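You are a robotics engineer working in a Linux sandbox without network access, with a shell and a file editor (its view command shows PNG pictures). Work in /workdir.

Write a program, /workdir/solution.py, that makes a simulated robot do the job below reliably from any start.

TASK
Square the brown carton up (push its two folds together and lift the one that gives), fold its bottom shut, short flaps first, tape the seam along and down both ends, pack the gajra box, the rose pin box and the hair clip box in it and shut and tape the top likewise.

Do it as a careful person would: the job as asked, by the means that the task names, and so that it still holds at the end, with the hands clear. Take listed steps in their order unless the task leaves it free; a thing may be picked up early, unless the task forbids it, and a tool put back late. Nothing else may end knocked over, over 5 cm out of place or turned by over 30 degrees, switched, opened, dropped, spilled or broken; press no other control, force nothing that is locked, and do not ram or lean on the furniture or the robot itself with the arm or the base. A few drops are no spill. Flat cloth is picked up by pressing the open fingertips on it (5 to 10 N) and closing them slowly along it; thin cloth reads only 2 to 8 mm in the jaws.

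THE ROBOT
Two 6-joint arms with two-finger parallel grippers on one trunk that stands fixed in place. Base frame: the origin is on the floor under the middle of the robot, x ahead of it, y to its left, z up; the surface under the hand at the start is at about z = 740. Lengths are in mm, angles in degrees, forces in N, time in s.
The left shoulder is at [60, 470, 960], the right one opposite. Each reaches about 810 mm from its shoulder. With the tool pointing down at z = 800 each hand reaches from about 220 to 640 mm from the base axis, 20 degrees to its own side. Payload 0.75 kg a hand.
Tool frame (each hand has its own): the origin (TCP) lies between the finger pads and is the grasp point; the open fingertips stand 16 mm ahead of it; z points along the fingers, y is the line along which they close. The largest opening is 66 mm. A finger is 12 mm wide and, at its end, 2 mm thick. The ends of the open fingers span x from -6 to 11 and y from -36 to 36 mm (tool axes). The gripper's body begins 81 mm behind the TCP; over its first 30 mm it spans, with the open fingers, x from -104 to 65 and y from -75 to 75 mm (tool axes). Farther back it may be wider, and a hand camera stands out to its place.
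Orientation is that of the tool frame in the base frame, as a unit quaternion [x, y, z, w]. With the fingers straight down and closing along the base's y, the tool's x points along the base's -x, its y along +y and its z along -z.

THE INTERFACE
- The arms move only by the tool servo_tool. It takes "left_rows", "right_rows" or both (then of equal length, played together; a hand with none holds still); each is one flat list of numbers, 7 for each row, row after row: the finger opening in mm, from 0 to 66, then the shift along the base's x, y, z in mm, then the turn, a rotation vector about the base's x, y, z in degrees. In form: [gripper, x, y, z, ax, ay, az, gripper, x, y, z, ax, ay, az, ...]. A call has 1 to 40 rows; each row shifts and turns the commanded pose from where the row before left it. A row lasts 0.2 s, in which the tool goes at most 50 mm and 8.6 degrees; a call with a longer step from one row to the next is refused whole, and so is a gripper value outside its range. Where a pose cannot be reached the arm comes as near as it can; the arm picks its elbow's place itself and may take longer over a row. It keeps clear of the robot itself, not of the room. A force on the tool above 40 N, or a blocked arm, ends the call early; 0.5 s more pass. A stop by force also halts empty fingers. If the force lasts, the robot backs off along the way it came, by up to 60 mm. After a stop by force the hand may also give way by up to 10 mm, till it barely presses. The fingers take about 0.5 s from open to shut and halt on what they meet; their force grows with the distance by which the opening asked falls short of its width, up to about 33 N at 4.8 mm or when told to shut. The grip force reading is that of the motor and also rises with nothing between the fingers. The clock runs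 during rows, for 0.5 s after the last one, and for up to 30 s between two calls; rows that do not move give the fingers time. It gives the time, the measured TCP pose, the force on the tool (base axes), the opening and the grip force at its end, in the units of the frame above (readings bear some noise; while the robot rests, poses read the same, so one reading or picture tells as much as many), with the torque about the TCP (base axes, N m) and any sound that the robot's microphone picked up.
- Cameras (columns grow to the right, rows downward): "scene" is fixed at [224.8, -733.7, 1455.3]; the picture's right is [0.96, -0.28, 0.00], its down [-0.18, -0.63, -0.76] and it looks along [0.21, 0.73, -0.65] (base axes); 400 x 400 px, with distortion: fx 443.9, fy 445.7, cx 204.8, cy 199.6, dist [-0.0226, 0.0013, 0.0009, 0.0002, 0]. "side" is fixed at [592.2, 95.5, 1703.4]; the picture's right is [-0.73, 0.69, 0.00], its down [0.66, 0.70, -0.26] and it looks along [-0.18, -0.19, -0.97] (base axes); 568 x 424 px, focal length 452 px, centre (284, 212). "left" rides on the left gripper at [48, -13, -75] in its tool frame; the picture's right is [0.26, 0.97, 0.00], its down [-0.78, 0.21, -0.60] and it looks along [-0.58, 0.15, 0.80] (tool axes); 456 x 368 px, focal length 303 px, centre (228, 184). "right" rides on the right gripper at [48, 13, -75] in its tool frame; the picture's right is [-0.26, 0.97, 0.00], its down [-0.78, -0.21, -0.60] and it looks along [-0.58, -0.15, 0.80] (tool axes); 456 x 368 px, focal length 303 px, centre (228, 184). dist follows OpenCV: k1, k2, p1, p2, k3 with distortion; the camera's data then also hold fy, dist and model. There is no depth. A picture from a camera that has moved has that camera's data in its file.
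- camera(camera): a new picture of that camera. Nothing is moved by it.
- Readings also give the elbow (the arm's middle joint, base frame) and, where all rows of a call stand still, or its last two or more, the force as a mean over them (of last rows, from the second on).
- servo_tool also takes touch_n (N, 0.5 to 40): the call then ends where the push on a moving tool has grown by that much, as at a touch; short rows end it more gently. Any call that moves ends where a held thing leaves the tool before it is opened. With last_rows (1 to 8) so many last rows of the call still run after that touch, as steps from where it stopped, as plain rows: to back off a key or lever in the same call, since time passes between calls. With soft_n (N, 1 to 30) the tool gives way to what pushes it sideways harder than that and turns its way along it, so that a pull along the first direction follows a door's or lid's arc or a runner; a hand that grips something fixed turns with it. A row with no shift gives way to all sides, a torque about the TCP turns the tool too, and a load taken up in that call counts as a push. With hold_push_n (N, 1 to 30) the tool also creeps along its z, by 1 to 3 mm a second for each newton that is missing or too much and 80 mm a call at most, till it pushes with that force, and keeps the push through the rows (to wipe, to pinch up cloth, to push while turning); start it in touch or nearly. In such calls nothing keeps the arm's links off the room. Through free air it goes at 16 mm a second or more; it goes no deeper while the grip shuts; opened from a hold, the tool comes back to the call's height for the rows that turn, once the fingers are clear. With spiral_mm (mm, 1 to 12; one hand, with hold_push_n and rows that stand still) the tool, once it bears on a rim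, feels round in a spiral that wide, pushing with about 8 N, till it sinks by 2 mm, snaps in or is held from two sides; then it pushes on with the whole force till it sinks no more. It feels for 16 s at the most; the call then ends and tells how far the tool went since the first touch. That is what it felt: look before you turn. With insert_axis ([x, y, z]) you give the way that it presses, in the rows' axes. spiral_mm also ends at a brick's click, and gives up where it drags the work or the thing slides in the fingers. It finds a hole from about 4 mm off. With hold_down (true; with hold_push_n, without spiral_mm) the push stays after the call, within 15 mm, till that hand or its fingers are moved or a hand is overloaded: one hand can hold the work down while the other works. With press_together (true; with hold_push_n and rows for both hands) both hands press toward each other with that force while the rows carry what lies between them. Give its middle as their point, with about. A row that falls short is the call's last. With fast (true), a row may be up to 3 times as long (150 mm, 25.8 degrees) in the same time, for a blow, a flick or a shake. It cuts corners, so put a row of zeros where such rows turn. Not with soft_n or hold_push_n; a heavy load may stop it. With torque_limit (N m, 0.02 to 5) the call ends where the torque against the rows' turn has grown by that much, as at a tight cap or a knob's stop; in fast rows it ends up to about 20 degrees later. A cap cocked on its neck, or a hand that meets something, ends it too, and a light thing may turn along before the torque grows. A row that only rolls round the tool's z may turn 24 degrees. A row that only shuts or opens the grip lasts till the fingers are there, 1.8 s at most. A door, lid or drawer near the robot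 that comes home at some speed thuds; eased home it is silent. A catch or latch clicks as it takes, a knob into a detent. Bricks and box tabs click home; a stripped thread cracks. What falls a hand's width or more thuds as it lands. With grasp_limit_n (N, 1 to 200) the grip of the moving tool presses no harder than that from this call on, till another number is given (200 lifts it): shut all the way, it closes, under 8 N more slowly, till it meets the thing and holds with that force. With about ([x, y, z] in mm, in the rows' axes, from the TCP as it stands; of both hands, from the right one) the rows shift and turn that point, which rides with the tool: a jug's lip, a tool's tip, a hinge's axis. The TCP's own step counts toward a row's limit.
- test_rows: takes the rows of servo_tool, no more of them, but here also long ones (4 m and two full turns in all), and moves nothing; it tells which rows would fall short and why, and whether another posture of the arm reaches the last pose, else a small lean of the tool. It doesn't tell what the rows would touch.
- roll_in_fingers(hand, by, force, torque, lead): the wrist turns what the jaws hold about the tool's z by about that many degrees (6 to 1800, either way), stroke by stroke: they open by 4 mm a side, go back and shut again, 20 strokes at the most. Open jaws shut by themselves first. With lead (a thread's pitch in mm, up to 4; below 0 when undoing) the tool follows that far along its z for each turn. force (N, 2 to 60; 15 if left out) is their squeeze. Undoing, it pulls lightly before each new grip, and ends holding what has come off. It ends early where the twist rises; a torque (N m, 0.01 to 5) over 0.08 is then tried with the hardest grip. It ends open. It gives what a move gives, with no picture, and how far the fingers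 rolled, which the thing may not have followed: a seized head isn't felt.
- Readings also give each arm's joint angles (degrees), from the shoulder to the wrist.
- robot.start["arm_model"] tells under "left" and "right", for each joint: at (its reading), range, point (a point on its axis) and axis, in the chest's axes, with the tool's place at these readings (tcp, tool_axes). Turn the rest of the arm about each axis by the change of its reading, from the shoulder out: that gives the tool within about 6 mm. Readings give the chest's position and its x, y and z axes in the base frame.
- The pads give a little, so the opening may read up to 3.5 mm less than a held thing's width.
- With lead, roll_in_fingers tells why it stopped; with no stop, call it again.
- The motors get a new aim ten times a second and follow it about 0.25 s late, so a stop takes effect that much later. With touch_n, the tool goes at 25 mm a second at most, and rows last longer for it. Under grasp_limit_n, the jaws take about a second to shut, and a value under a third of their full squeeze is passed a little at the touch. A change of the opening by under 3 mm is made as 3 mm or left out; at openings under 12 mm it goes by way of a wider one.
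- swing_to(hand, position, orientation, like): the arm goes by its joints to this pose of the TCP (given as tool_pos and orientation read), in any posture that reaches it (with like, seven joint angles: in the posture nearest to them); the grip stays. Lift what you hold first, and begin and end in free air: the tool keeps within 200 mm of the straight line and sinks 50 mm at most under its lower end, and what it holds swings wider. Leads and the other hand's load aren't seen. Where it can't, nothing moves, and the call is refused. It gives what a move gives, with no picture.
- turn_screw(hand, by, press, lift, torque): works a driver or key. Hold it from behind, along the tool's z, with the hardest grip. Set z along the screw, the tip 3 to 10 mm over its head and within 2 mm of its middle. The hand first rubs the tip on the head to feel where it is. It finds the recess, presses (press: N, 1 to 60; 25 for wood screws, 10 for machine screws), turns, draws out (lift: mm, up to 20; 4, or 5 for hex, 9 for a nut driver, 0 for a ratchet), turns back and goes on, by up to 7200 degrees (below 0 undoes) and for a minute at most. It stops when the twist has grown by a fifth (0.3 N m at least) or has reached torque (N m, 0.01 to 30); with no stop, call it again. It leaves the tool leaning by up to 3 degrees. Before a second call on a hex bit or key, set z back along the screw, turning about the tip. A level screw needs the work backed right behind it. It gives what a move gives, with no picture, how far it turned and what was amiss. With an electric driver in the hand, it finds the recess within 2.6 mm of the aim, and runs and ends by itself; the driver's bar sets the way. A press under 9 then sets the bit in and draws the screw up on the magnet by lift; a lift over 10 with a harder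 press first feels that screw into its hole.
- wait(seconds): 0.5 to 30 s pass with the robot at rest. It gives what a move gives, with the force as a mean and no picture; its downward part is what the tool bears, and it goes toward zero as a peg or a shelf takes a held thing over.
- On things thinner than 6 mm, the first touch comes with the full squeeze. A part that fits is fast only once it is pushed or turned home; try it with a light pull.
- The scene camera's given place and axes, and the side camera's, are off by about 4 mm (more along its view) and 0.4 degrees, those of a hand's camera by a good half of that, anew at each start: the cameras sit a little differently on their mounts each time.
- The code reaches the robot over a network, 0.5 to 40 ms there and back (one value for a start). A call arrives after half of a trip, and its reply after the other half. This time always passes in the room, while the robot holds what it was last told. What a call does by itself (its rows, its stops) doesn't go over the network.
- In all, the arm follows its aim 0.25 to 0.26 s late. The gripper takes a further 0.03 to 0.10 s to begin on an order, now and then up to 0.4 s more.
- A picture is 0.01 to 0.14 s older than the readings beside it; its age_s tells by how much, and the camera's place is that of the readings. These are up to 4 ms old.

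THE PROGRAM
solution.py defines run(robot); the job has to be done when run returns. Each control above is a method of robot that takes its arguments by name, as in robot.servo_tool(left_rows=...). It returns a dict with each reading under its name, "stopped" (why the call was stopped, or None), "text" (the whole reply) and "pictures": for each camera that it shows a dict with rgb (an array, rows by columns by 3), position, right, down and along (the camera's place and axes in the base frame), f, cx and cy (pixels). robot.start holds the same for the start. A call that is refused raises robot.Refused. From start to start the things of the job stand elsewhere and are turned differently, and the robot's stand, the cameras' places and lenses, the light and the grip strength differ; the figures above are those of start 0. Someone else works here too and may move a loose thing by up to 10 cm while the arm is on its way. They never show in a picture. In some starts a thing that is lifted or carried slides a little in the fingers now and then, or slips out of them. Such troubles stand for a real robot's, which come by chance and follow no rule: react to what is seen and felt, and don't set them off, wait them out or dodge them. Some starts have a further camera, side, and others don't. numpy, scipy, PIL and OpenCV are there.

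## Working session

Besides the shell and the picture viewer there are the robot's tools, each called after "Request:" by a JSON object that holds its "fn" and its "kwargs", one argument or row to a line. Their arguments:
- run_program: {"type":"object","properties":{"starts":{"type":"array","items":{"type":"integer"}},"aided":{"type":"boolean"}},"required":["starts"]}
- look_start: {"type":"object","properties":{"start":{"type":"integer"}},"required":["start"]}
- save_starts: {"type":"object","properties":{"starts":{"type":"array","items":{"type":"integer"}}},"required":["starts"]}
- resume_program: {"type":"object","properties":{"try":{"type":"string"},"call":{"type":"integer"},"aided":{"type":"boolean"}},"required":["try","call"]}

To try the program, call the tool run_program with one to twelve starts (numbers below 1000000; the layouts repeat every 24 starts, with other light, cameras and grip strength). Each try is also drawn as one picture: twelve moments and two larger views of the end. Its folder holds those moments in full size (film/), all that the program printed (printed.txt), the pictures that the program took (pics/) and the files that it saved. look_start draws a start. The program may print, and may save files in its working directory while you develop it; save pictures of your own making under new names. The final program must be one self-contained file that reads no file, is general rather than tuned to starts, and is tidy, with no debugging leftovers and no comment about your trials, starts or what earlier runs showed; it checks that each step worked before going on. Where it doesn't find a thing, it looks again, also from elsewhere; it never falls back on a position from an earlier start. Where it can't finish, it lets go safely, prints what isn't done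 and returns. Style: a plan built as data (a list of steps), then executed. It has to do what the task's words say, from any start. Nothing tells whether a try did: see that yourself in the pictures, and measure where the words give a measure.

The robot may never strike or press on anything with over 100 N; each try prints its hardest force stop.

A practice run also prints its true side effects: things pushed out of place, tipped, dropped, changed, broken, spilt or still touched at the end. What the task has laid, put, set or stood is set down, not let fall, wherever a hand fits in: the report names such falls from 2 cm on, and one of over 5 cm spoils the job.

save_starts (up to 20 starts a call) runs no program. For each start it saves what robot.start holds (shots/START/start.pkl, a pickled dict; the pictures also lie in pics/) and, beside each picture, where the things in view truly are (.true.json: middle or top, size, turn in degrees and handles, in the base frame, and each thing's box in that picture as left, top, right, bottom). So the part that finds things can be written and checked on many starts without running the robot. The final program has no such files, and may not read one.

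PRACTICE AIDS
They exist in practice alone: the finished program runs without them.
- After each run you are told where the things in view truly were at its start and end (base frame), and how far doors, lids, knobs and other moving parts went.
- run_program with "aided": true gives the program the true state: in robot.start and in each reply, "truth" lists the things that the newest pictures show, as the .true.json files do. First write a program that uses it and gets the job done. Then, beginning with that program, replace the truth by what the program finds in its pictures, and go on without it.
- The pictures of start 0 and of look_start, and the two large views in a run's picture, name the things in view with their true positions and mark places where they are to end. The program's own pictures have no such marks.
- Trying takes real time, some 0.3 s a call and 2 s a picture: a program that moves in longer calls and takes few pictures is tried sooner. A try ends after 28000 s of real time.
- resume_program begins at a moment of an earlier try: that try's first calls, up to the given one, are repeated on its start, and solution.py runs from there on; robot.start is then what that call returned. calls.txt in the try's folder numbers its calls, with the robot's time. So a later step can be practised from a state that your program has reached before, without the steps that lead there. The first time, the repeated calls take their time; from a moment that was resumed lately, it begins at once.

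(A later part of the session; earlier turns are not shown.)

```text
truly, at the start (base frame, mm): brown carton middle [424.0, -126.0, 742.0], turned -61.0 degrees; gajra box middle [380.0, 127.0, 758.0], turned 101.0 degrees; brown carton inside top [389.0, -146.0, 813.0], turned -61.0 degrees; rose pin box middle [528.0, 97.0, 755.0], turned -76.0 degrees; hair clip box middle [674.0, 127.0, 757.0], turned -154.0 degrees; brown carton left bottom flap middle [342.0, -138.0, 748.0], turned to 0.0 degrees (shut 90.0, open 0.0); brown carton front bottom flap middle [353.0, -166.0, 742.0], turned to 0.0 degrees (shut 90.0, open 0.0); brown carton back bottom flap middle [421.0, -288.0, 751.0], turned to 0.0 degrees (shut 90.0, open 0.0); brown carton left wall middle [409.0, -100.0, 748.0], turned to 2.0 degrees (shut 90.0, open 0.0); brown carton back wall middle [492.0, -249.0, 751.0], turned to 178.0 degrees (shut 90.0, open 0.0); brown carton left top flap middle [477.0, -62.0, 748.0], turned to 0.0 degrees (shut 90.0, open 0.0); brown carton front top flap middle [495.0, -87.0, 742.0], turned to 0.0 degrees (shut 90.0, open 0.0); brown carton back top flap middle [563.0, -209.0, 751.0], turned to 0.0 degrees (shut 90.0, open 0.0); red tape gun middle [483.0, -485.0, 769.0], turned 8.0 degrees
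truly, at the end (base frame, mm): brown carton middle [386.0, -88.0, 787.0], turned 155.0 degrees; silk kerchief middle [513.0, -691.0, 765.0], its own corners [[405.0, -710.0, 804.0], [425.0, -595.0, 740.0], [653.0, -729.0, 741.0], [563.0, -815.0, 776.0]], 27% lying open; red tape gun middle [493.0, -488.0, 769.0], turned 8.0 degrees; brown carton right top flap middle [356.0, 5.0, 829.0], turned to 90.0 degrees (shut 90.0, open 0.0)
truly, parts that move: brown carton left bottom flap turns from 90 (shut) to 0 (open) degrees: 0 at the start, -0.2 to 137.4 on the way, 89.7 at the end; brown carton front bottom flap turns from 90 (shut) to 0 (open) degrees: 0 at the start, -0.1 to 90.4 on the way, 90 at the end; brown carton back bottom flap turns from 90 (shut) to 0 (open) degrees: 0 at the start, -2.1 to 90.4 on the way, 90 at the end; brown carton left wall turns from 90 (shut) to 0 (open) degrees: 2 at the start, 2 to 135 on the way, 89.5 at the end; brown carton back wall turns from 90 (shut) to 0 (open) degrees: 178 at the start, 45 to 178 on the way, 90.5 at the end; brown carton left top flap turns from 90 (shut) to 0 (open) degrees: 0 at the start, 0 to 129.1 on the way, 90 at the end; brown carton front top flap turns from 90 (shut) to 0 (open) degrees: 0 at the start, -2 to 90.3 on the way, 90.2 at the end; brown carton back top flap turns from 90 (shut) to 0 (open) degrees: 0 at the start, -118.5 to 90.3 on the way, 90.3 at the end
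The carton is packed and taped shut.

start 162: the program ran to its end; ended at 1450 s after 627 calls; force stops 0; side effects: none; picture: runs/139_start162/film.png
truly, at the start (base frame, mm): gajra box middle [373.0, 154.0, 758.0], turned -72.0 degrees; brown carton inside top [418.0, -46.0, 813.0], turned -114.0 degrees; rose pin box middle [463.0, 136.0, 755.0], turned -87.0 degrees; hair clip box middle [629.0, 153.0, 757.0], turned -4.0 degrees; brown carton back bottom flap middle [323.0, -158.0, 751.0], turned to 0.0 degrees (shut 90.0, open 0.0); brown carton right bottom flap middle [314.0, -187.0, 744.0], turned to -0.0 degrees (shut 90.0, open 0.0); brown carton back wall middle [397.0, -191.0, 751.0], turned to 178.0 degrees (shut 90.0, open 0.0); brown carton right wall middle [385.0, -218.0, 744.0], turned to 2.0 degrees (shut 90.0, open 0.0); brown carton front bottom flap middle [379.0, -30.0, 742.0], turned to 0.0 degrees (shut 90.0, open 0.0); brown carton back top flap middle [472.0, -223.0, 751.0], turned to 0.0 degrees (shut 90.0, open 0.0); brown carton left bottom flap middle [395.0, -4.0, 748.0], turned to 0.0 degrees (shut 90.0, open 0.0); brown carton right top flap middle [456.0, -249.0, 744.0], turned to -0.0 degrees (shut 90.0, open 0.0); brown carton left wall middle [466.0, -35.0, 748.0], turned to 2.0 degrees (shut 90.0, open 0.0); brown carton front top flap middle [528.0, -95.0, 742.0], turned to 0.0 degrees (shut 90.0, open 0.0); brown carton left top flap middle [537.0, -66.0, 748.0], turned to 0.0 degrees (shut 90.0, open 0.0); carton leaflet middle [710.0, -114.0, 873.0], turned -87.0 degrees
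truly, at the end (base frame, mm): brown carton middle [353.0, -81.0, 787.0], turned 161.0 degrees; silk kerchief middle [463.0, -691.0, 765.0], its own corners [[355.0, -710.0, 804.0], [375.0, -595.0, 740.0], [603.0, -729.0, 741.0], [513.0, -815.0, 776.0]], 27% lying open; red tape gun middle [534.0, -494.0, 769.0], turned -16.0 degrees; brown carton back top flap middle [387.0, 22.0, 833.0], turned to 90.3 degrees (shut 90.0, open 0.0); brown carton back wall middle [399.0, 56.0, 787.0], turned to 90.9 degrees (shut 90.0, open 0.0); brown carton right top flap middle [314.0, 9.0, 829.0], turned to 90.0 degrees (shut 90.0, open 0.0)
truly, parts that move: brown carton back bottom flap turns from 90 (shut) to 0 (open) degrees: 0 at the start, -1 to 90.4 on the way, 90 at the end; brown carton right bottom flap turns from 90 (shut) to 0 (open) degrees: -0 at the start, -0.3 to 138.3 on the way, 89.7 at the end; brown carton back wall turns from 90 (shut) to 0 (open) degrees: 178 at the start, 45 to 178 on the way, 90.9 at the end; brown carton right wall turns from 90 (shut) to 0 (open) degrees: 2 at the start, 2 to 135 on the way, 89.1 at the end; brown carton front bottom flap turns from 90 (shut) to 0 (open) degrees: 0 at the start, 0 to 90.4 on the way, 90 at the end; brown carton back top flap turns from 90 (shut) to 0 (open) degrees: 0 at the start, -111.7 to 90.4 on the way, 90.3 at the end; brown carton left bottom flap turns from 90 (shut) to 0 (open) degrees: 0 at the start, 0 to 137.4 on the way, 89.7 at the end; brown carton right top flap turns from 90 (shut) to 0 (open) degrees: -0 at the start, -0.3 to 131 on the way, 90 at the end
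The carton is packed and taped shut.

start 163: the program ran to its end; ended at 1592 s after 723 calls; force stops 0; side effects: none; picture: runs/139_start163/film.png
truly, at the start (base frame, mm): brown carton middle [354.0, -72.0, 742.0], turned -73.0 degrees; gajra box middle [352.0, 137.0, 758.0], turned 131.0 degrees; brown carton inside top [316.0, -83.0, 813.0], turned -73.0 degrees; rose pin box middle [525.0, 14.0, 755.0], turned 72.0 degrees; hair clip box middle [478.0, 164.0, 757.0], turned -63.0 degrees; brown carton back wall middle [395.0, -206.0, 751.0], turned to 178.0 degrees (shut 90.0, open 0.0); brown carton back top flap middle [473.0, -182.0, 751.0], turned to 0.0 degrees (shut 90.0, open 0.0); brown carton right wall middle [404.0, -235.0, 744.0], turned to 2.0 degrees (shut 90.0, open 0.0); brown carton back bottom flap middle [317.0, -229.0, 751.0], turned to 0.0 degrees (shut 90.0, open 0.0); brown carton left wall middle [346.0, -43.0, 748.0], turned to 2.0 degrees (shut 90.0, open 0.0); brown carton right top flap middle [478.0, -212.0, 744.0], turned to -0.0 degrees (shut 90.0, open 0.0); brown carton front top flap middle [432.0, -48.0, 742.0], turned to 0.0 degrees (shut 90.0, open 0.0); brown carton right bottom flap middle [329.0, -257.0, 744.0], turned to -0.0 degrees (shut 90.0, open 0.0); brown carton front bottom flap middle [276.0, -95.0, 742.0], turned to 0.0 degrees (shut 90.0, open 0.0); brown carton left top flap middle [420.0, -21.0, 748.0], turned to 0.0 degrees (shut 90.0, open 0.0); brown carton left bottom flap middle [272.0, -65.0, 748.0], turned to 0.0 degrees (shut 90.0, open 0.0)
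truly, at the end (base frame, mm): brown carton middle [362.0, -86.0, 787.0], turned 162.0 degrees; red tape gun middle [546.0, -442.0, 769.0], turned -10.0 degrees; brown carton front top flap middle [373.0, -52.0, 833.0], turned to 90.3 degrees (shut 90.0, open 0.0); silk kerchief middle [463.0, -641.0, 765.0], its own corners [[355.0, -660.0, 804.0], [375.0, -545.0, 740.0], [603.0, -679.0, 741.0], [513.0, -765.0, 776.0]], 27% lying open; brown carton back top flap middle [395.0, 17.0, 833.0], turned to 90.3 degrees (shut 90.0, open 0.0); brown carton left top flap middle [447.0, -39.0, 829.0], turned to 90.0 degrees (shut 90.0, open 0.0); brown carton right top flap middle [321.0, 3.0, 829.0], turned to 90.0 degrees (shut 90.0, open 0.0); brown carton back wall middle [406.0, 51.0, 787.0], turned to 90.5 degrees (shut 90.0, open 0.0)
truly, parts that move: brown carton back wall turns from 90 (shut) to 0 (open) degrees: 178 at the start, 45 to 178 on the way, 90.5 at the end; brown carton back top flap turns from 90 (shut) to 0 (open) degrees: 0 at the start, -115.7 to 90.4 on the way, 90.3 at the end; brown carton right wall turns from 90 (shut) to 0 (open) degrees: 2 at the start, 2 to 135 on the way, 89.5 at the end; brown carton back bottom flap turns from 90 (shut) to 0 (open) degrees: 0 at the start, -0.5 to 90.4 on the way, 90 at the end; brown carton left wall turns from 90 (shut) to 0 (open) degrees: 2 at the start, 2 to 135 on the way, 89.5 at the end; brown carton right top flap turns from 90 (shut) to 0 (open) degrees: -0 at the start, -1.7 to 128.7 on the way, 90 at the end; brown carton front top flap turns from 90 (shut) to 0 (open) degrees: 0 at the start, -0.2 to 90.4 on the way, 90.3 at the end; brown carton right bottom flap turns from 90 (shut) to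 0 (open) degrees: -0 at the start, -0 to 136.2 on the way, 89.8 at the end
Trying to square the carton up: stopped in row 13 (left hand): the held thing left the tool.
Trying to shut and tape the top: the gun has slipped or caught on the carton.
Trying to shut and tape the top: stopped in row 9 (right hand): the held thing left the tool.
The carton is packed and taped shut.

start 164: the program ran to its end; ended at 1496 s after 668 calls; force stops 0; side effects: none; picture: runs/139_start164/film.png
truly, at the start (base frame, mm): brown carton middle [441.0, -85.0, 742.0], turned -100.0 degrees; gajra box middle [375.0, 122.0, 758.0], turned -160.0 degrees; brown carton inside top [402.0, -78.0, 813.0], turned -100.0 degrees; rose pin box middle [509.0, 154.0, 755.0], turned 79.0 degrees; hair clip box middle [652.0, 188.0, 757.0], turned 35.0 degrees; brown carton left bottom flap middle [370.0, -42.0, 748.0], turned to 0.0 degrees (shut 90.0, open 0.0); brown carton front bottom flap middle [361.0, -71.0, 742.0], turned to 0.0 degrees (shut 90.0, open 0.0); brown carton back bottom flap middle [335.0, -208.0, 751.0], turned to 0.0 degrees (shut 90.0, open 0.0); brown carton left wall middle [446.0, -56.0, 748.0], turned to 2.0 degrees (shut 90.0, open 0.0); brown carton back wall middle [415.0, -223.0, 751.0], turned to 178.0 degrees (shut 90.0, open 0.0); brown carton right bottom flap middle [334.0, -238.0, 744.0], turned to -0.0 degrees (shut 90.0, open 0.0); brown carton right wall middle [410.0, -253.0, 744.0], turned to 2.0 degrees (shut 90.0, open 0.0); brown carton left top flap middle [523.0, -70.0, 748.0], turned to 0.0 degrees (shut 90.0, open 0.0); brown carton front top flap middle [521.0, -100.0, 742.0], turned to 0.0 degrees (shut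 90.0, open 0.0); brown carton back top flap middle [495.0, -238.0, 751.0], turned to 0.0 degrees (shut 90.0, open 0.0); red tape gun middle [441.0, -415.0, 769.0], turned 10.0 degrees
truly, at the end (base frame, mm): brown carton middle [347.0, -82.0, 787.0], turned 162.0 degrees; red tape gun middle [444.0, -413.0, 769.0], turned 16.0 degrees; silk kerchief middle [463.0, -641.0, 765.0], its own corners [[355.0, -660.0, 804.0], [375.0, -545.0, 740.0], [603.0, -679.0, 741.0], [513.0, -765.0, 776.0]], 27% lying open; brown carton back top flap middle [376.0, 22.0, 833.0], turned to 90.3 degrees (shut 90.0, open 0.0); brown carton back wall middle [387.0, 55.0, 787.0], turned to 91.7 degrees (shut 90.0, open 0.0); brown carton right top flap middle [304.0, 8.0, 829.0], turned to 90.0 degrees (shut 90.0, open 0.0)
truly, parts that move: brown carton left bottom flap turns from 90 (shut) to 0 (open) degrees: 0 at the start, 0 to 136.6 on the way, 89.7 at the end; brown carton front bottom flap turns from 90 (shut) to 0 (open) degrees: 0 at the start, -0.5 to 90.4 on the way, 90 at the end; brown carton back bottom flap turns from 90 (shut) to 0 (open) degrees: 0 at the start, -0.8 to 90.4 on the way, 90 at the end; brown carton left wall turns from 90 (shut) to 0 (open) degrees: 2 at the start, 2 to 135 on the way, 88.3 at the end; brown carton back wall turns from 90 (shut) to 0 (open) degrees: 178 at the start, 45 to 178 on the way, 91.7 at the end; brown carton right bottom flap turns from 90 (shut) to 0 (open) degrees: -0 at the start, -0 to 133.3 on the way, 89.7 at the end; brown carton right wall turns from 90 (shut) to 0 (open) degrees: 2 at the start, 2 to 135 on the way, 88.3 at the end; brown carton left top flap turns from 90 (shut) to 0 (open) degrees: 0 at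 the start, 0 to 129.2 on the way, 90 at the end
Trying to shut and tape the bottom: stopped in row 5 (right hand): the held thing left the tool.
Trying to shut and tape the bottom: stopped in row 8 (right hand): the held thing left the tool.
The carton is packed and taped shut.

start 165: the program ran to its end; ended at 1347 s after 628 calls; force stops 0; side effects: none; picture: runs/139_start165/film.png
truly, at the start (base frame, mm): brown carton middle [434.0, -39.0, 742.0], turned -90.0 degrees; gajra box middle [314.0, 191.0, 758.0], turned 104.0 degrees; brown carton inside top [394.0, -38.0, 813.0], turned -90.0 degrees; rose pin box middle [456.0, 182.0, 755.0], turned -82.0 degrees; hair clip box middle [554.0, 157.0, 757.0], turned -74.0 degrees; brown carton left bottom flap middle [357.0, -8.0, 748.0], turned to 0.0 degrees (shut 90.0, open 0.0); brown carton left wall middle [434.0, -9.0, 748.0], turned to 2.0 degrees (shut 90.0, open 0.0); brown carton front bottom flap middle [353.0, -38.0, 742.0], turned to 0.0 degrees (shut 90.0, open 0.0); brown carton left top flap middle [511.0, -9.0, 748.0], turned to 0.0 degrees (shut 90.0, open 0.0); brown carton back bottom flap middle [352.0, -178.0, 751.0], turned to 0.0 degrees (shut 90.0, open 0.0); brown carton right bottom flap middle [355.0, -208.0, 744.0], turned to -0.0 degrees (shut 90.0, open 0.0); brown carton front top flap middle [515.0, -39.0, 742.0], turned to 0.0 degrees (shut 90.0, open 0.0); brown carton back wall middle [433.0, -179.0, 751.0], turned to 178.0 degrees (shut 90.0, open 0.0); brown carton right wall middle [433.0, -209.0, 744.0], turned to 2.0 degrees (shut 90.0, open 0.0); brown carton back top flap middle [514.0, -179.0, 751.0], turned to 0.0 degrees (shut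 90.0, open 0.0); brown carton right top flap middle [510.0, -209.0, 744.0], turned to -0.0 degrees (shut 90.0, open 0.0)
truly, at the end (base frame, mm): brown carton middle [358.0, -89.0, 787.0], turned 162.0 degrees; red tape gun middle [530.0, -453.0, 769.0], turned -12.0 degrees; brown carton front top flap middle [369.0, -56.0, 833.0], turned to 90.2 degrees (shut 90.0, open 0.0); silk kerchief middle [463.0, -641.0, 765.0], its own corners [[355.0, -660.0, 804.0], [375.0, -545.0, 740.0], [603.0, -679.0, 741.0], [513.0, -765.0, 776.0]], 27% lying open; brown carton left top flap middle [443.0, -42.0, 829.0], turned to 90.0 degrees (shut 90.0, open 0.0); brown carton back top flap middle [391.0, 13.0, 833.0], turned to 90.3 degrees (shut 90.0, open 0.0); brown carton back wall middle [402.0, 47.0, 787.0], turned to 90.3 degrees (shut 90.0, open 0.0); brown carton right top flap middle [317.0, 0.0, 829.0], turned to 90.0 degrees (shut 90.0, open 0.0)
truly, parts that move: brown carton left bottom flap turns from 90 (shut) to 0 (open) degrees: 0 at the start, -0.2 to 135.7 on the way, 89.7 at the end; brown carton left wall turns from 90 (shut) to 0 (open) degrees: 2 at the start, 2 to 135 on the way, 89.7 at the end; brown carton front bottom flap turns from 90 (shut) to 0 (open) degrees: 0 at the start, -0.7 to 90.4 on the way, 90 at the end; brown carton left top flap turns from 90 (shut) to 0 (open) degrees: 0 at the start, 0 to 127.2 on the way, 90 at the end; brown carton back bottom flap turns from 90 (shut) to 0 (open) degrees: 0 at the start, -2.1 to 90.4 on the way, 90 at the end; brown carton right bottom flap turns from 90 (shut) to 0 (open) degrees: -0 at the start, -0 to 136.8 on the way, 89.8 at the end; brown carton front top flap turns from 90 (shut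) to 0 (open) degrees: 0 at the start, -0.6 to 90.3 on the way, 90.2 at the end; brown carton back wall turns from 90 (shut) to 0 (open) degrees: 178 at the start, 45 to 178 on the way, 90.3 at the end
Trying to pack the rose pin box: stopped in row 6 (right hand): the held thing left the tool.
The carton is packed and taped shut.
```

```bash
cd /workdir && md5sum solution.py && wc -l solution.py && python3 t60.py 139 m.png 154 155 156 157 158 159; python3 t60.py 139 m2.png 160 161 162 163 164 165; python3 t61.py 139 m3.png 154 155 156 157 158 159 160 161 162 163 164 165; ls
```

```text
2cdcbaa9974da091b9517bcc91aff2e5  solution.py
2274 solution.py
154 [334, 657]
155 [325, 737]
156 [314, 638]
157 [312, 712]
158 [321, 648]
159 [336, 661]
160 [313, 766]
161 [328, 657]
162 [322, 656]
163 [319, 751]
164 [374, 697]
165 [313, 658]
b.py
bak
core.py
crop.py
d1.py
dev.py
dry.py
dry2.py
dump.py
e1.py
e10.py
e10b.py
e11.py
e12.py
e12b.py
e13.py
e14.py
e15.py
e16.py
e17.py
e18.py
e19.py
e2.py
e20.py
e21.py
e22.py
e23.py
e24.py
e25.py
e26.py
e27.py
e28.py
e29.py
e3.py
e30.py
e31.py
e32.py
e33.py
e34.py
e35.py
e36.py
e37.py
e38.py
e39.py
e4.py
e40.py
e41.py
e42.py
e43.py
e44.py
e45.py
e46.py
e47.py
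e48.py
e49.py
e5.py
e50.py
e51.py
e52.py
e53.py
e54.py
e55.py
e56.py
e57.py
e58.py
e59.py
e6.py
e60.py
e61.py
e62.py
e63.py
e64.py
e65.py
e66.py
e67.py
e68.py
e69.py
e7.py
e70.py
e71.py
e72.py
e73.py
e74.py
e75.py
e76.py
e77.py
e78.py
e79.py
e8.py
e80.py
e81.py
e82.py
e83.py
e84.py
e85.py
e86.py
e87.py
e88.py
e89.py
e9.py
e90.py
ed.py
f2.py
fin.sh
flap.py
fric.py
fric2.py
g2.py
g3.py
gun.py
jl.py
last.sh
lay.py
lg.sh
lib0.py
lint.py
log.txt
lv.sh
m.png
m2.png
m3.png
mk.sh
mont.py
off.py
pics
res.py
runs
sc2.py
sc3.py
sc4.py
sc5.py
sc6.py
sc7.py
scan.py
shots
sil.py
sm.sh
solution.py
src
start0
t1.py
t10.py
t11.py
t12.py
t13.py
t14.py
t15.py
t16.py
t17.py
t18.py
t19.py
t2.py
t20.py
t21.py
t22.py
t23.py
t24.py
t25.py
t26.py
t27.py
t28.py
t29.py
t3.py
t30.py
t31.py
t32.py
t33.py
t34.py
t35.py
t36.py
t37.py
t38.py
t39.py
t4.py
t40.py
t41.py
t42.py
t43.py
t44.py
t45.py
t46.py
t47.py
t48.py
t49.py
t5.py
t50.py
t51.py
t52.py
t53.py
t54.py
t55.py
t56.py
t57.py
t58.py
t59.py
t6.py
t60.py
t61.py
t62.py
t63.py
t64.py
t65.py
t66.py
t67.py
t68.py
t69.py
t7.py
t8.py
t9.py
tr.sh
tw.sh
v
v.sh
vis.py
x1.py
x10.py
x2.py
x3.py
x4.py
x5.py
x6.py
x7.py
x8.py
x9.py
```

View /workdir/m.png

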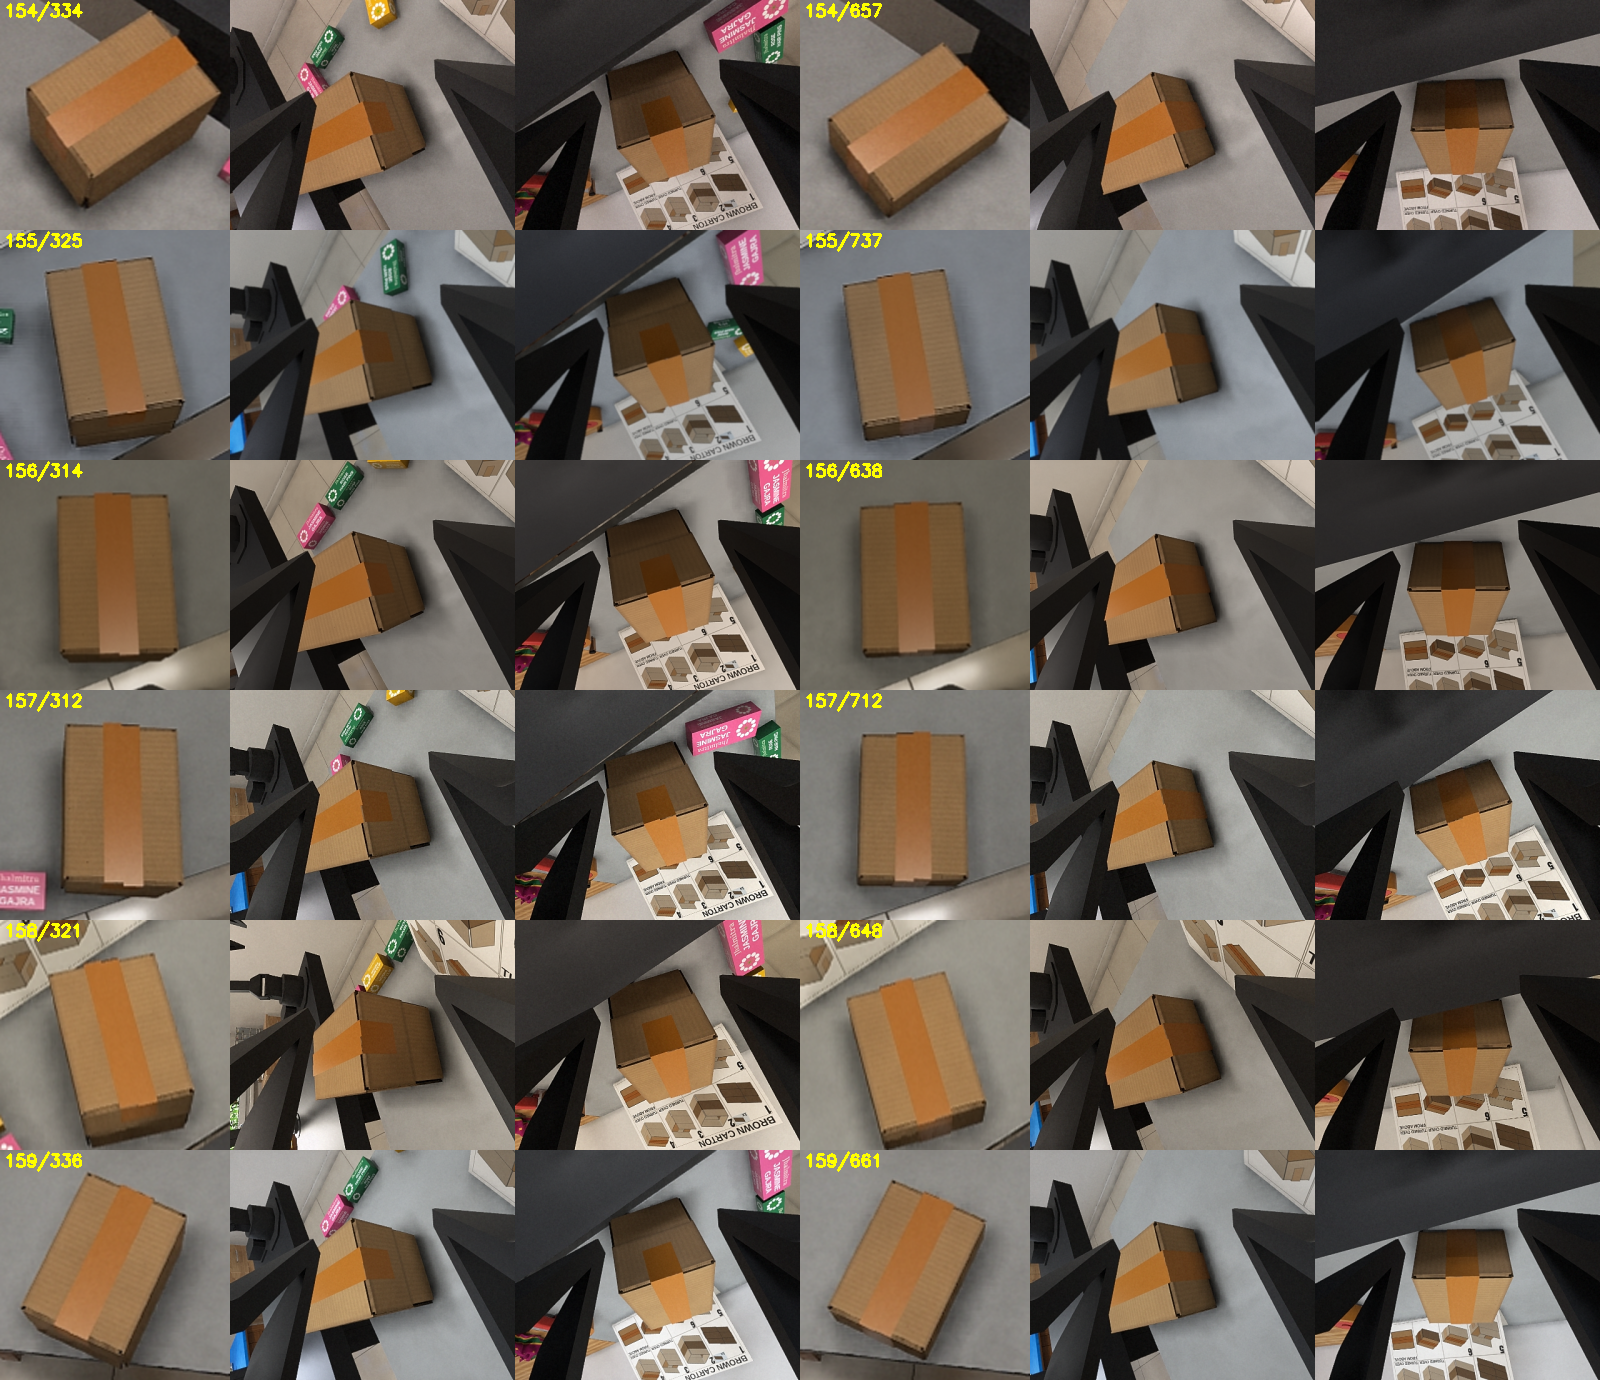

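View /workdir/m2.png

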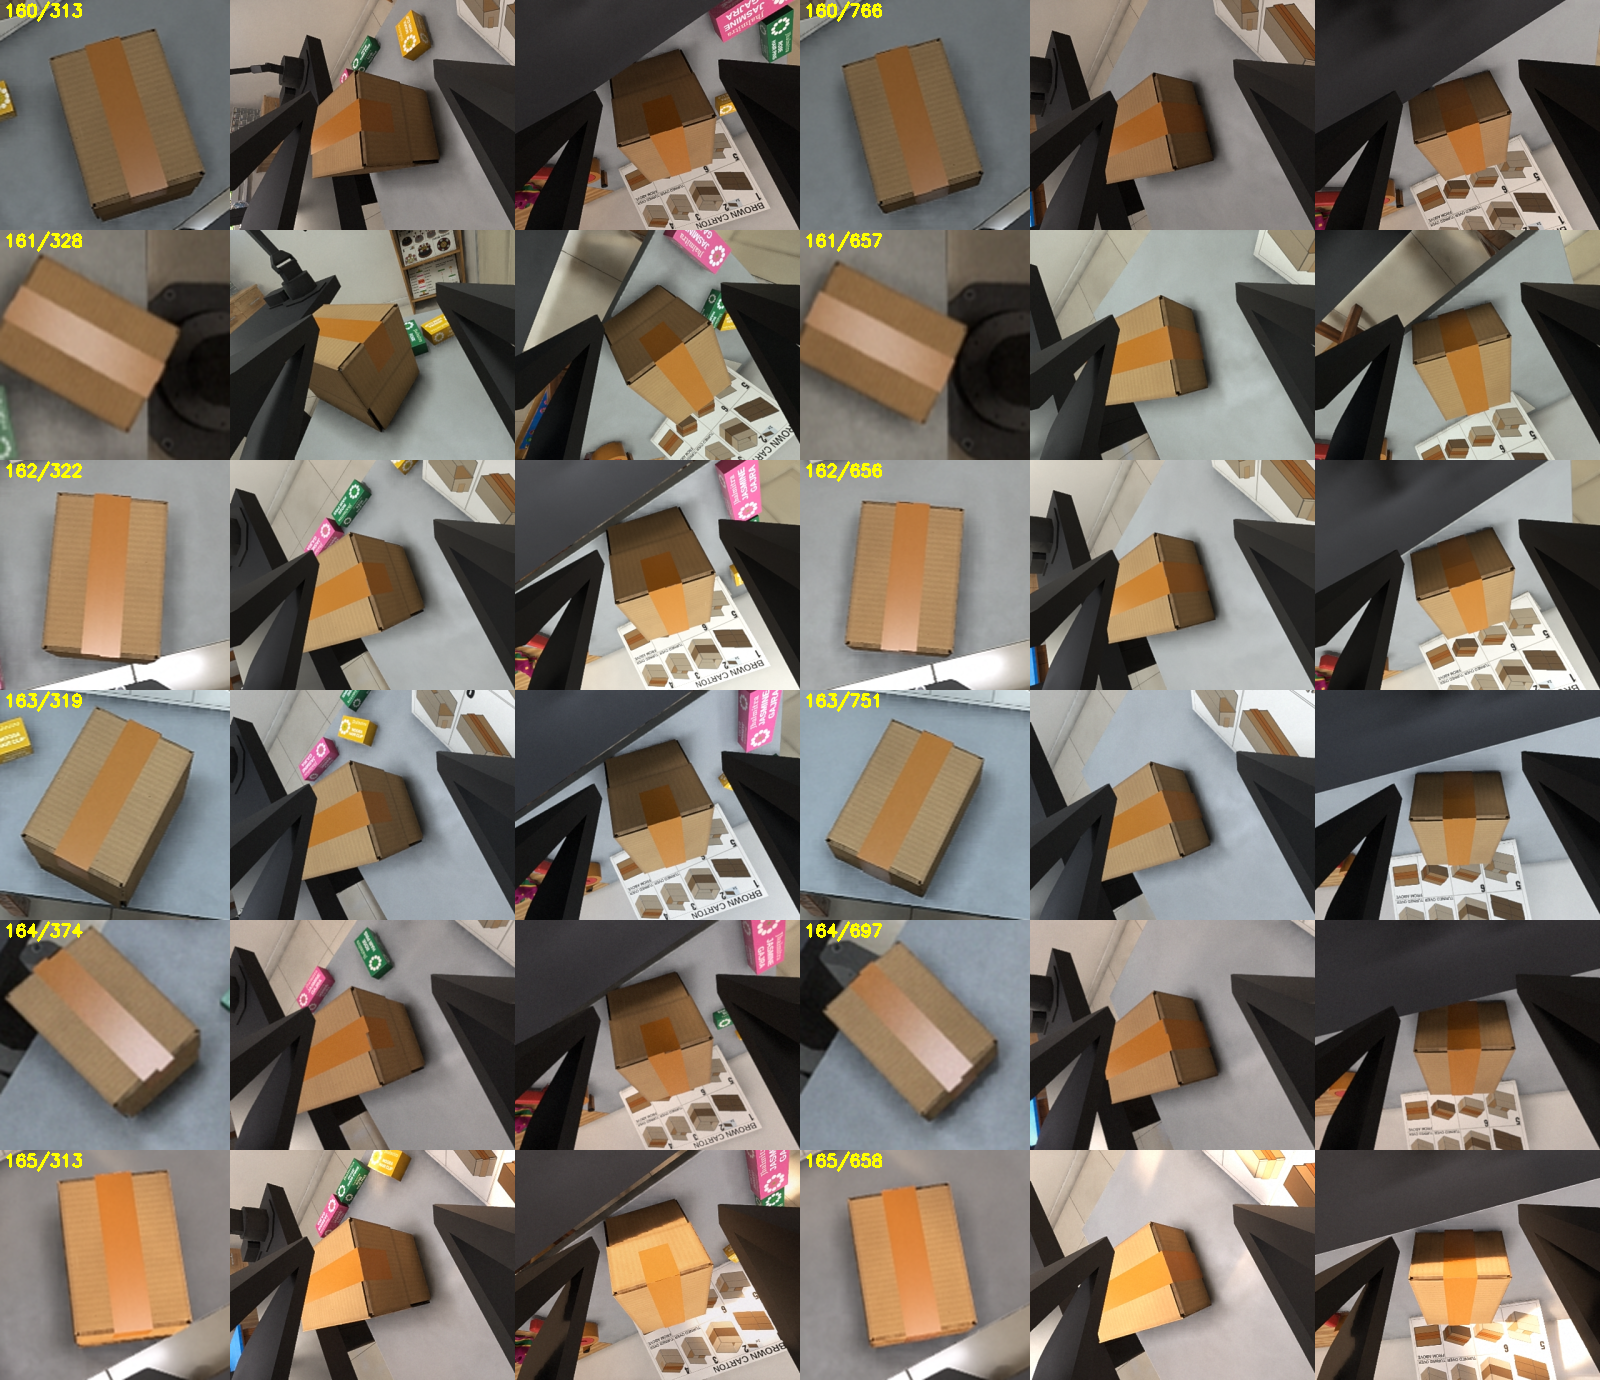

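View /workdir/m3.png

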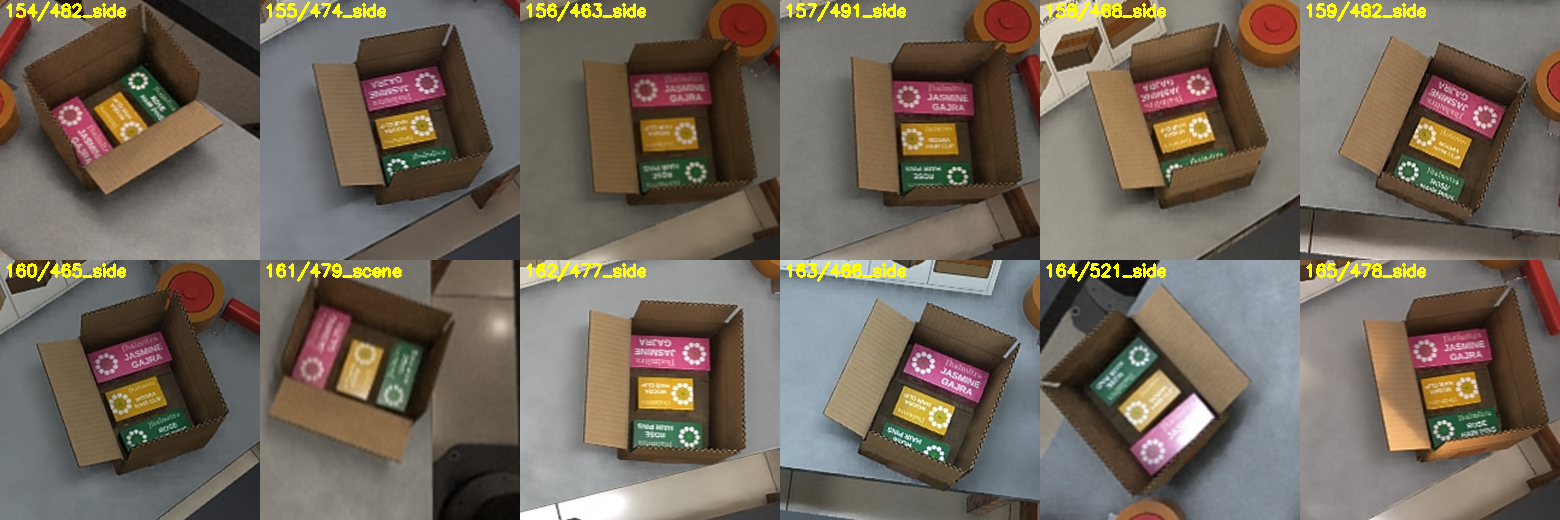

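Request:
{"fn": "run_program", "kwargs": {
  "starts": [144,145,146,147,148,149,150,151,152,153,166,167]
}}

```text
start 144: the program ran to its end; ended at 1466 s after 638 calls; force stops 0; side effects: none; picture: runs/140_start144/film.png
truly, at the start (base frame, mm): gajra box middle [310.0, 107.0, 758.0], turned 60.0 degrees; brown carton inside top [397.0, -149.0, 813.0], turned -125.0 degrees; rose pin box middle [439.0, 51.0, 755.0], turned -34.0 degrees; hair clip box middle [628.0, 142.0, 757.0], turned -115.0 degrees; brown carton left bottom flap middle [384.0, -103.0, 748.0], turned to 0.0 degrees (shut 90.0, open 0.0); brown carton front bottom flap middle [363.0, -125.0, 742.0], turned to 0.0 degrees (shut 90.0, open 0.0); brown carton back bottom flap middle [283.0, -240.0, 751.0], turned to 0.0 degrees (shut 90.0, open 0.0); brown carton left wall middle [447.0, -147.0, 748.0], turned to 2.0 degrees (shut 90.0, open 0.0); brown carton back wall middle [349.0, -286.0, 751.0], turned to 178.0 degrees (shut 90.0, open 0.0); brown carton left top flap middle [510.0, -192.0, 748.0], turned to 0.0 degrees (shut 90.0, open 0.0); brown carton front top flap middle [496.0, -219.0, 742.0], turned to 0.0 degrees (shut 90.0, open 0.0); brown carton back top flap middle [416.0, -333.0, 751.0], turned to 0.0 degrees (shut 90.0, open 0.0); red tape gun middle [416.0, -457.0, 769.0], turned 11.0 degrees; carton leaflet middle [695.0, -189.0, 873.0], turned -91.0 degrees
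truly, at the end (base frame, mm): brown carton middle [344.0, -84.0, 787.0], turned 162.0 degrees; silk kerchief middle [413.0, -691.0, 765.0], its own corners [[305.0, -710.0, 804.0], [325.0, -595.0, 740.0], [553.0, -729.0, 741.0], [463.0, -815.0, 776.0]], 27% lying open; red tape gun middle [426.0, -456.0, 769.0], turned 10.0 degrees; brown carton back top flap middle [374.0, 20.0, 833.0], turned to 90.3 degrees (shut 90.0, open 0.0); brown carton back wall middle [385.0, 54.0, 787.0], turned to 91.7 degrees (shut 90.0, open 0.0); brown carton right top flap middle [302.0, 7.0, 829.0], turned to 90.0 degrees (shut 90.0, open 0.0)
truly, parts that move: brown carton left bottom flap turns from 90 (shut) to 0 (open) degrees: 0 at the start, -0.2 to 138.5 on the way, 89.7 at the end; brown carton front bottom flap turns from 90 (shut) to 0 (open) degrees: 0 at the start, 0 to 90.4 on the way, 90 at the end; brown carton back bottom flap turns from 90 (shut) to 0 (open) degrees: 0 at the start, -1.9 to 90.4 on the way, 90 at the end; brown carton left wall turns from 90 (shut) to 0 (open) degrees: 2 at the start, 2 to 135 on the way, 88.3 at the end; brown carton back wall turns from 90 (shut) to 0 (open) degrees: 178 at the start, 45 to 178 on the way, 91.7 at the end; brown carton left top flap turns from 90 (shut) to 0 (open) degrees: 0 at the start, 0 to 129.6 on the way, 90 at the end; brown carton front top flap turns from 90 (shut) to 0 (open) degrees: 0 at the start, -1.9 to 90.3 on the way, 90.1 at the end; brown carton back top flap turns from 90 (shut) to 0 (open) degrees: 0 at the start, -112.5 to 90.4 on the way, 90.3 at the end
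The carton is packed and taped shut.

start 145: the program ran to its end; ended at 1460 s after 673 calls; force stops 0; side effects: none; picture: runs/140_start145/film.png
truly, at the start (base frame, mm): brown carton middle [399.0, -132.0, 742.0], turned -96.0 degrees; gajra box middle [331.0, 94.0, 758.0], turned -87.0 degrees; brown carton inside top [360.0, -128.0, 813.0], turned -96.0 degrees; rose pin box middle [476.0, 47.0, 755.0], turned -46.0 degrees; hair clip box middle [611.0, 98.0, 757.0], turned 100.0 degrees; brown carton back wall middle [385.0, -271.0, 751.0], turned to 178.0 degrees (shut 90.0, open 0.0); brown carton left wall middle [402.0, -102.0, 748.0], turned to 2.0 degrees (shut 90.0, open 0.0); brown carton back bottom flap middle [304.0, -263.0, 751.0], turned to 0.0 degrees (shut 90.0, open 0.0); brown carton front bottom flap middle [318.0, -124.0, 742.0], turned to 0.0 degrees (shut 90.0, open 0.0); brown carton left bottom flap middle [325.0, -94.0, 748.0], turned to 0.0 degrees (shut 90.0, open 0.0); brown carton right wall middle [382.0, -301.0, 744.0], turned to 2.0 degrees (shut 90.0, open 0.0); brown carton back top flap middle [466.0, -279.0, 751.0], turned to 0.0 degrees (shut 90.0, open 0.0); brown carton front top flap middle [480.0, -140.0, 742.0], turned to 0.0 degrees (shut 90.0, open 0.0); brown carton right bottom flap middle [305.0, -293.0, 744.0], turned to -0.0 degrees (shut 90.0, open 0.0); brown carton left top flap middle [479.0, -110.0, 748.0], turned to 0.0 degrees (shut 90.0, open 0.0); red tape gun middle [471.0, -481.0, 769.0], turned 2.0 degrees
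truly, at the end (base frame, mm): brown carton middle [356.0, -88.0, 787.0], turned 160.0 degrees; red tape gun middle [479.0, -477.0, 769.0], turned 8.0 degrees; brown carton front top flap middle [369.0, -55.0, 833.0], turned to 90.2 degrees (shut 90.0, open 0.0); brown carton left top flap middle [443.0, -43.0, 829.0], turned to 90.0 degrees (shut 90.0, open 0.0); brown carton back top flap middle [392.0, 13.0, 833.0], turned to 90.3 degrees (shut 90.0, open 0.0); brown carton right top flap middle [318.0, 2.0, 829.0], turned to 90.0 degrees (shut 90.0, open 0.0); brown carton back wall middle [405.0, 47.0, 787.0], turned to 90.4 degrees (shut 90.0, open 0.0)
truly, parts that move: brown carton back wall turns from 90 (shut) to 0 (open) degrees: 178 at the start, 45 to 178 on the way, 90.4 at the end; brown carton left wall turns from 90 (shut) to 0 (open) degrees: 2 at the start, 2 to 135 on the way, 89.6 at the end; brown carton back bottom flap turns from 90 (shut) to 0 (open) degrees: 0 at the start, -0.4 to 90.4 on the way, 90 at the end; brown carton front bottom flap turns from 90 (shut) to 0 (open) degrees: 0 at the start, 0 to 90.4 on the way, 90 at the end; brown carton left bottom flap turns from 90 (shut) to 0 (open) degrees: 0 at the start, -0.2 to 134.2 on the way, 89.7 at the end; brown carton right wall turns from 90 (shut) to 0 (open) degrees: 2 at the start, 2 to 135 on the way, 89.6 at the end; brown carton back top flap turns from 90 (shut) to 0 (open) degrees: 0 at the start, -112.4 to 90.4 on the way, 90.3 at the end; brown carton front top flap turns from 90 (shut) to 0 (open) degrees: 0 at the start, -0.8 to 90.4 on the way, 90.2 at the end
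Trying to square the carton up: the carton did not open.
The carton is packed and taped shut.

start 146: the program ran to its end; ended at 1605 s after 759 calls; force stops 0; side effects: none; picture: runs/140_start146/film.png
truly, at the start (base frame, mm): gajra box middle [347.0, 162.0, 758.0], turned -63.0 degrees; brown carton inside top [376.0, -105.0, 813.0], turned -98.0 degrees; rose pin box middle [447.0, 85.0, 755.0], turned 90.0 degrees; hair clip box middle [583.0, 137.0, 757.0], turned 79.0 degrees; brown carton back wall middle [395.0, -249.0, 751.0], turned to 178.0 degrees (shut 90.0, open 0.0); brown carton back bottom flap middle [314.0, -237.0, 751.0], turned to 0.0 degrees (shut 90.0, open 0.0); brown carton right wall middle [390.0, -279.0, 744.0], turned to 2.0 degrees (shut 90.0, open 0.0); brown carton right bottom flap middle [314.0, -267.0, 744.0], turned to -0.0 degrees (shut 90.0, open 0.0); brown carton back top flap middle [475.0, -260.0, 751.0], turned to 0.0 degrees (shut 90.0, open 0.0); brown carton front bottom flap middle [334.0, -99.0, 742.0], turned to 0.0 degrees (shut 90.0, open 0.0); brown carton left wall middle [419.0, -80.0, 748.0], turned to 2.0 degrees (shut 90.0, open 0.0); brown carton left bottom flap middle [342.0, -69.0, 748.0], turned to 0.0 degrees (shut 90.0, open 0.0); brown carton front top flap middle [495.0, -122.0, 742.0], turned to 0.0 degrees (shut 90.0, open 0.0); brown carton left top flap middle [496.0, -91.0, 748.0], turned to 0.0 degrees (shut 90.0, open 0.0); red tape gun middle [427.0, -432.0, 769.0], turned 4.0 degrees; carton leaflet middle [724.0, -231.0, 873.0], turned -96.0 degrees
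truly, at the end (base frame, mm): brown carton middle [356.0, -78.0, 787.0], turned 161.0 degrees; red tape gun middle [427.0, -426.0, 769.0], turned 14.0 degrees; brown carton front top flap middle [367.0, -44.0, 833.0], turned to 90.1 degrees (shut 90.0, open 0.0); silk kerchief middle [463.0, -641.0, 765.0], its own corners [[355.0, -660.0, 804.0], [375.0, -545.0, 740.0], [603.0, -679.0, 741.0], [513.0, -765.0, 776.0]], 27% lying open; brown carton back top flap middle [389.0, 25.0, 833.0], turned to 90.3 degrees (shut 90.0, open 0.0); brown carton back wall middle [400.0, 59.0, 787.0], turned to 91.0 degrees (shut 90.0, open 0.0); brown carton right top flap middle [315.0, 12.0, 829.0], turned to 90.0 degrees (shut 90.0, open 0.0); brown carton left top flap middle [440.0, -32.0, 829.0], turned to 90.0 degrees (shut 90.0, open 0.0)
truly, parts that move: brown carton back wall turns from 90 (shut) to 0 (open) degrees: 178 at the start, 45 to 178 on the way, 91 at the end; brown carton back bottom flap turns from 90 (shut) to 0 (open) degrees: 0 at the start, -0.2 to 90.4 on the way, 90 at the end; brown carton right wall turns from 90 (shut) to 0 (open) degrees: 2 at the start, 2 to 135 on the way, 89 at the end; brown carton right bottom flap turns from 90 (shut) to 0 (open) degrees: -0 at the start, -0 to 135.6 on the way, 89.7 at the end; brown carton back top flap turns from 90 (shut) to 0 (open) degrees: 0 at the start, -116.6 to 90.3 on the way, 90.3 at the end; brown carton front bottom flap turns from 90 (shut) to 0 (open) degrees: 0 at the start, -1.1 to 90.3 on the way, 90 at the end; brown carton left wall turns from 90 (shut) to 0 (open) degrees: 2 at the start, 2 to 135 on the way, 89 at the end; brown carton left bottom flap turns from 90 (shut) to 0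 (open) degrees: 0 at the start, 0 to 135.6 on the way, 89.7 at the end
Trying to shut and tape the top: the tape does not stick to the wall.
The carton is packed and taped shut.

start 147: the program ran to its end; ended at 1739 s after 765 calls; force stops 0; side effects: none; picture: runs/140_start147/film.png
truly, at the start (base frame, mm): brown carton middle [445.0, -131.0, 742.0], turned -96.0 degrees; gajra box middle [299.0, 128.0, 758.0], turned -166.0 degrees; brown carton inside top [406.0, -126.0, 813.0], turned -96.0 degrees; rose pin box middle [430.0, 150.0, 755.0], turned -90.0 degrees; hair clip box middle [459.0, 25.0, 757.0], turned -10.0 degrees; brown carton left bottom flap middle [371.0, -93.0, 748.0], turned to 0.0 degrees (shut 90.0, open 0.0); brown carton front bottom flap middle [364.0, -122.0, 742.0], turned to 0.0 degrees (shut 90.0, open 0.0); brown carton left wall middle [448.0, -101.0, 748.0], turned to 2.0 degrees (shut 90.0, open 0.0); brown carton back bottom flap middle [349.0, -261.0, 751.0], turned to 0.0 degrees (shut 90.0, open 0.0); brown carton left top flap middle [525.0, -109.0, 748.0], turned to 0.0 degrees (shut 90.0, open 0.0); brown carton back wall middle [430.0, -270.0, 751.0], turned to 178.0 degrees (shut 90.0, open 0.0); brown carton front top flap middle [526.0, -139.0, 742.0], turned to 0.0 degrees (shut 90.0, open 0.0); brown carton back top flap middle [511.0, -278.0, 751.0], turned to 0.0 degrees (shut 90.0, open 0.0)
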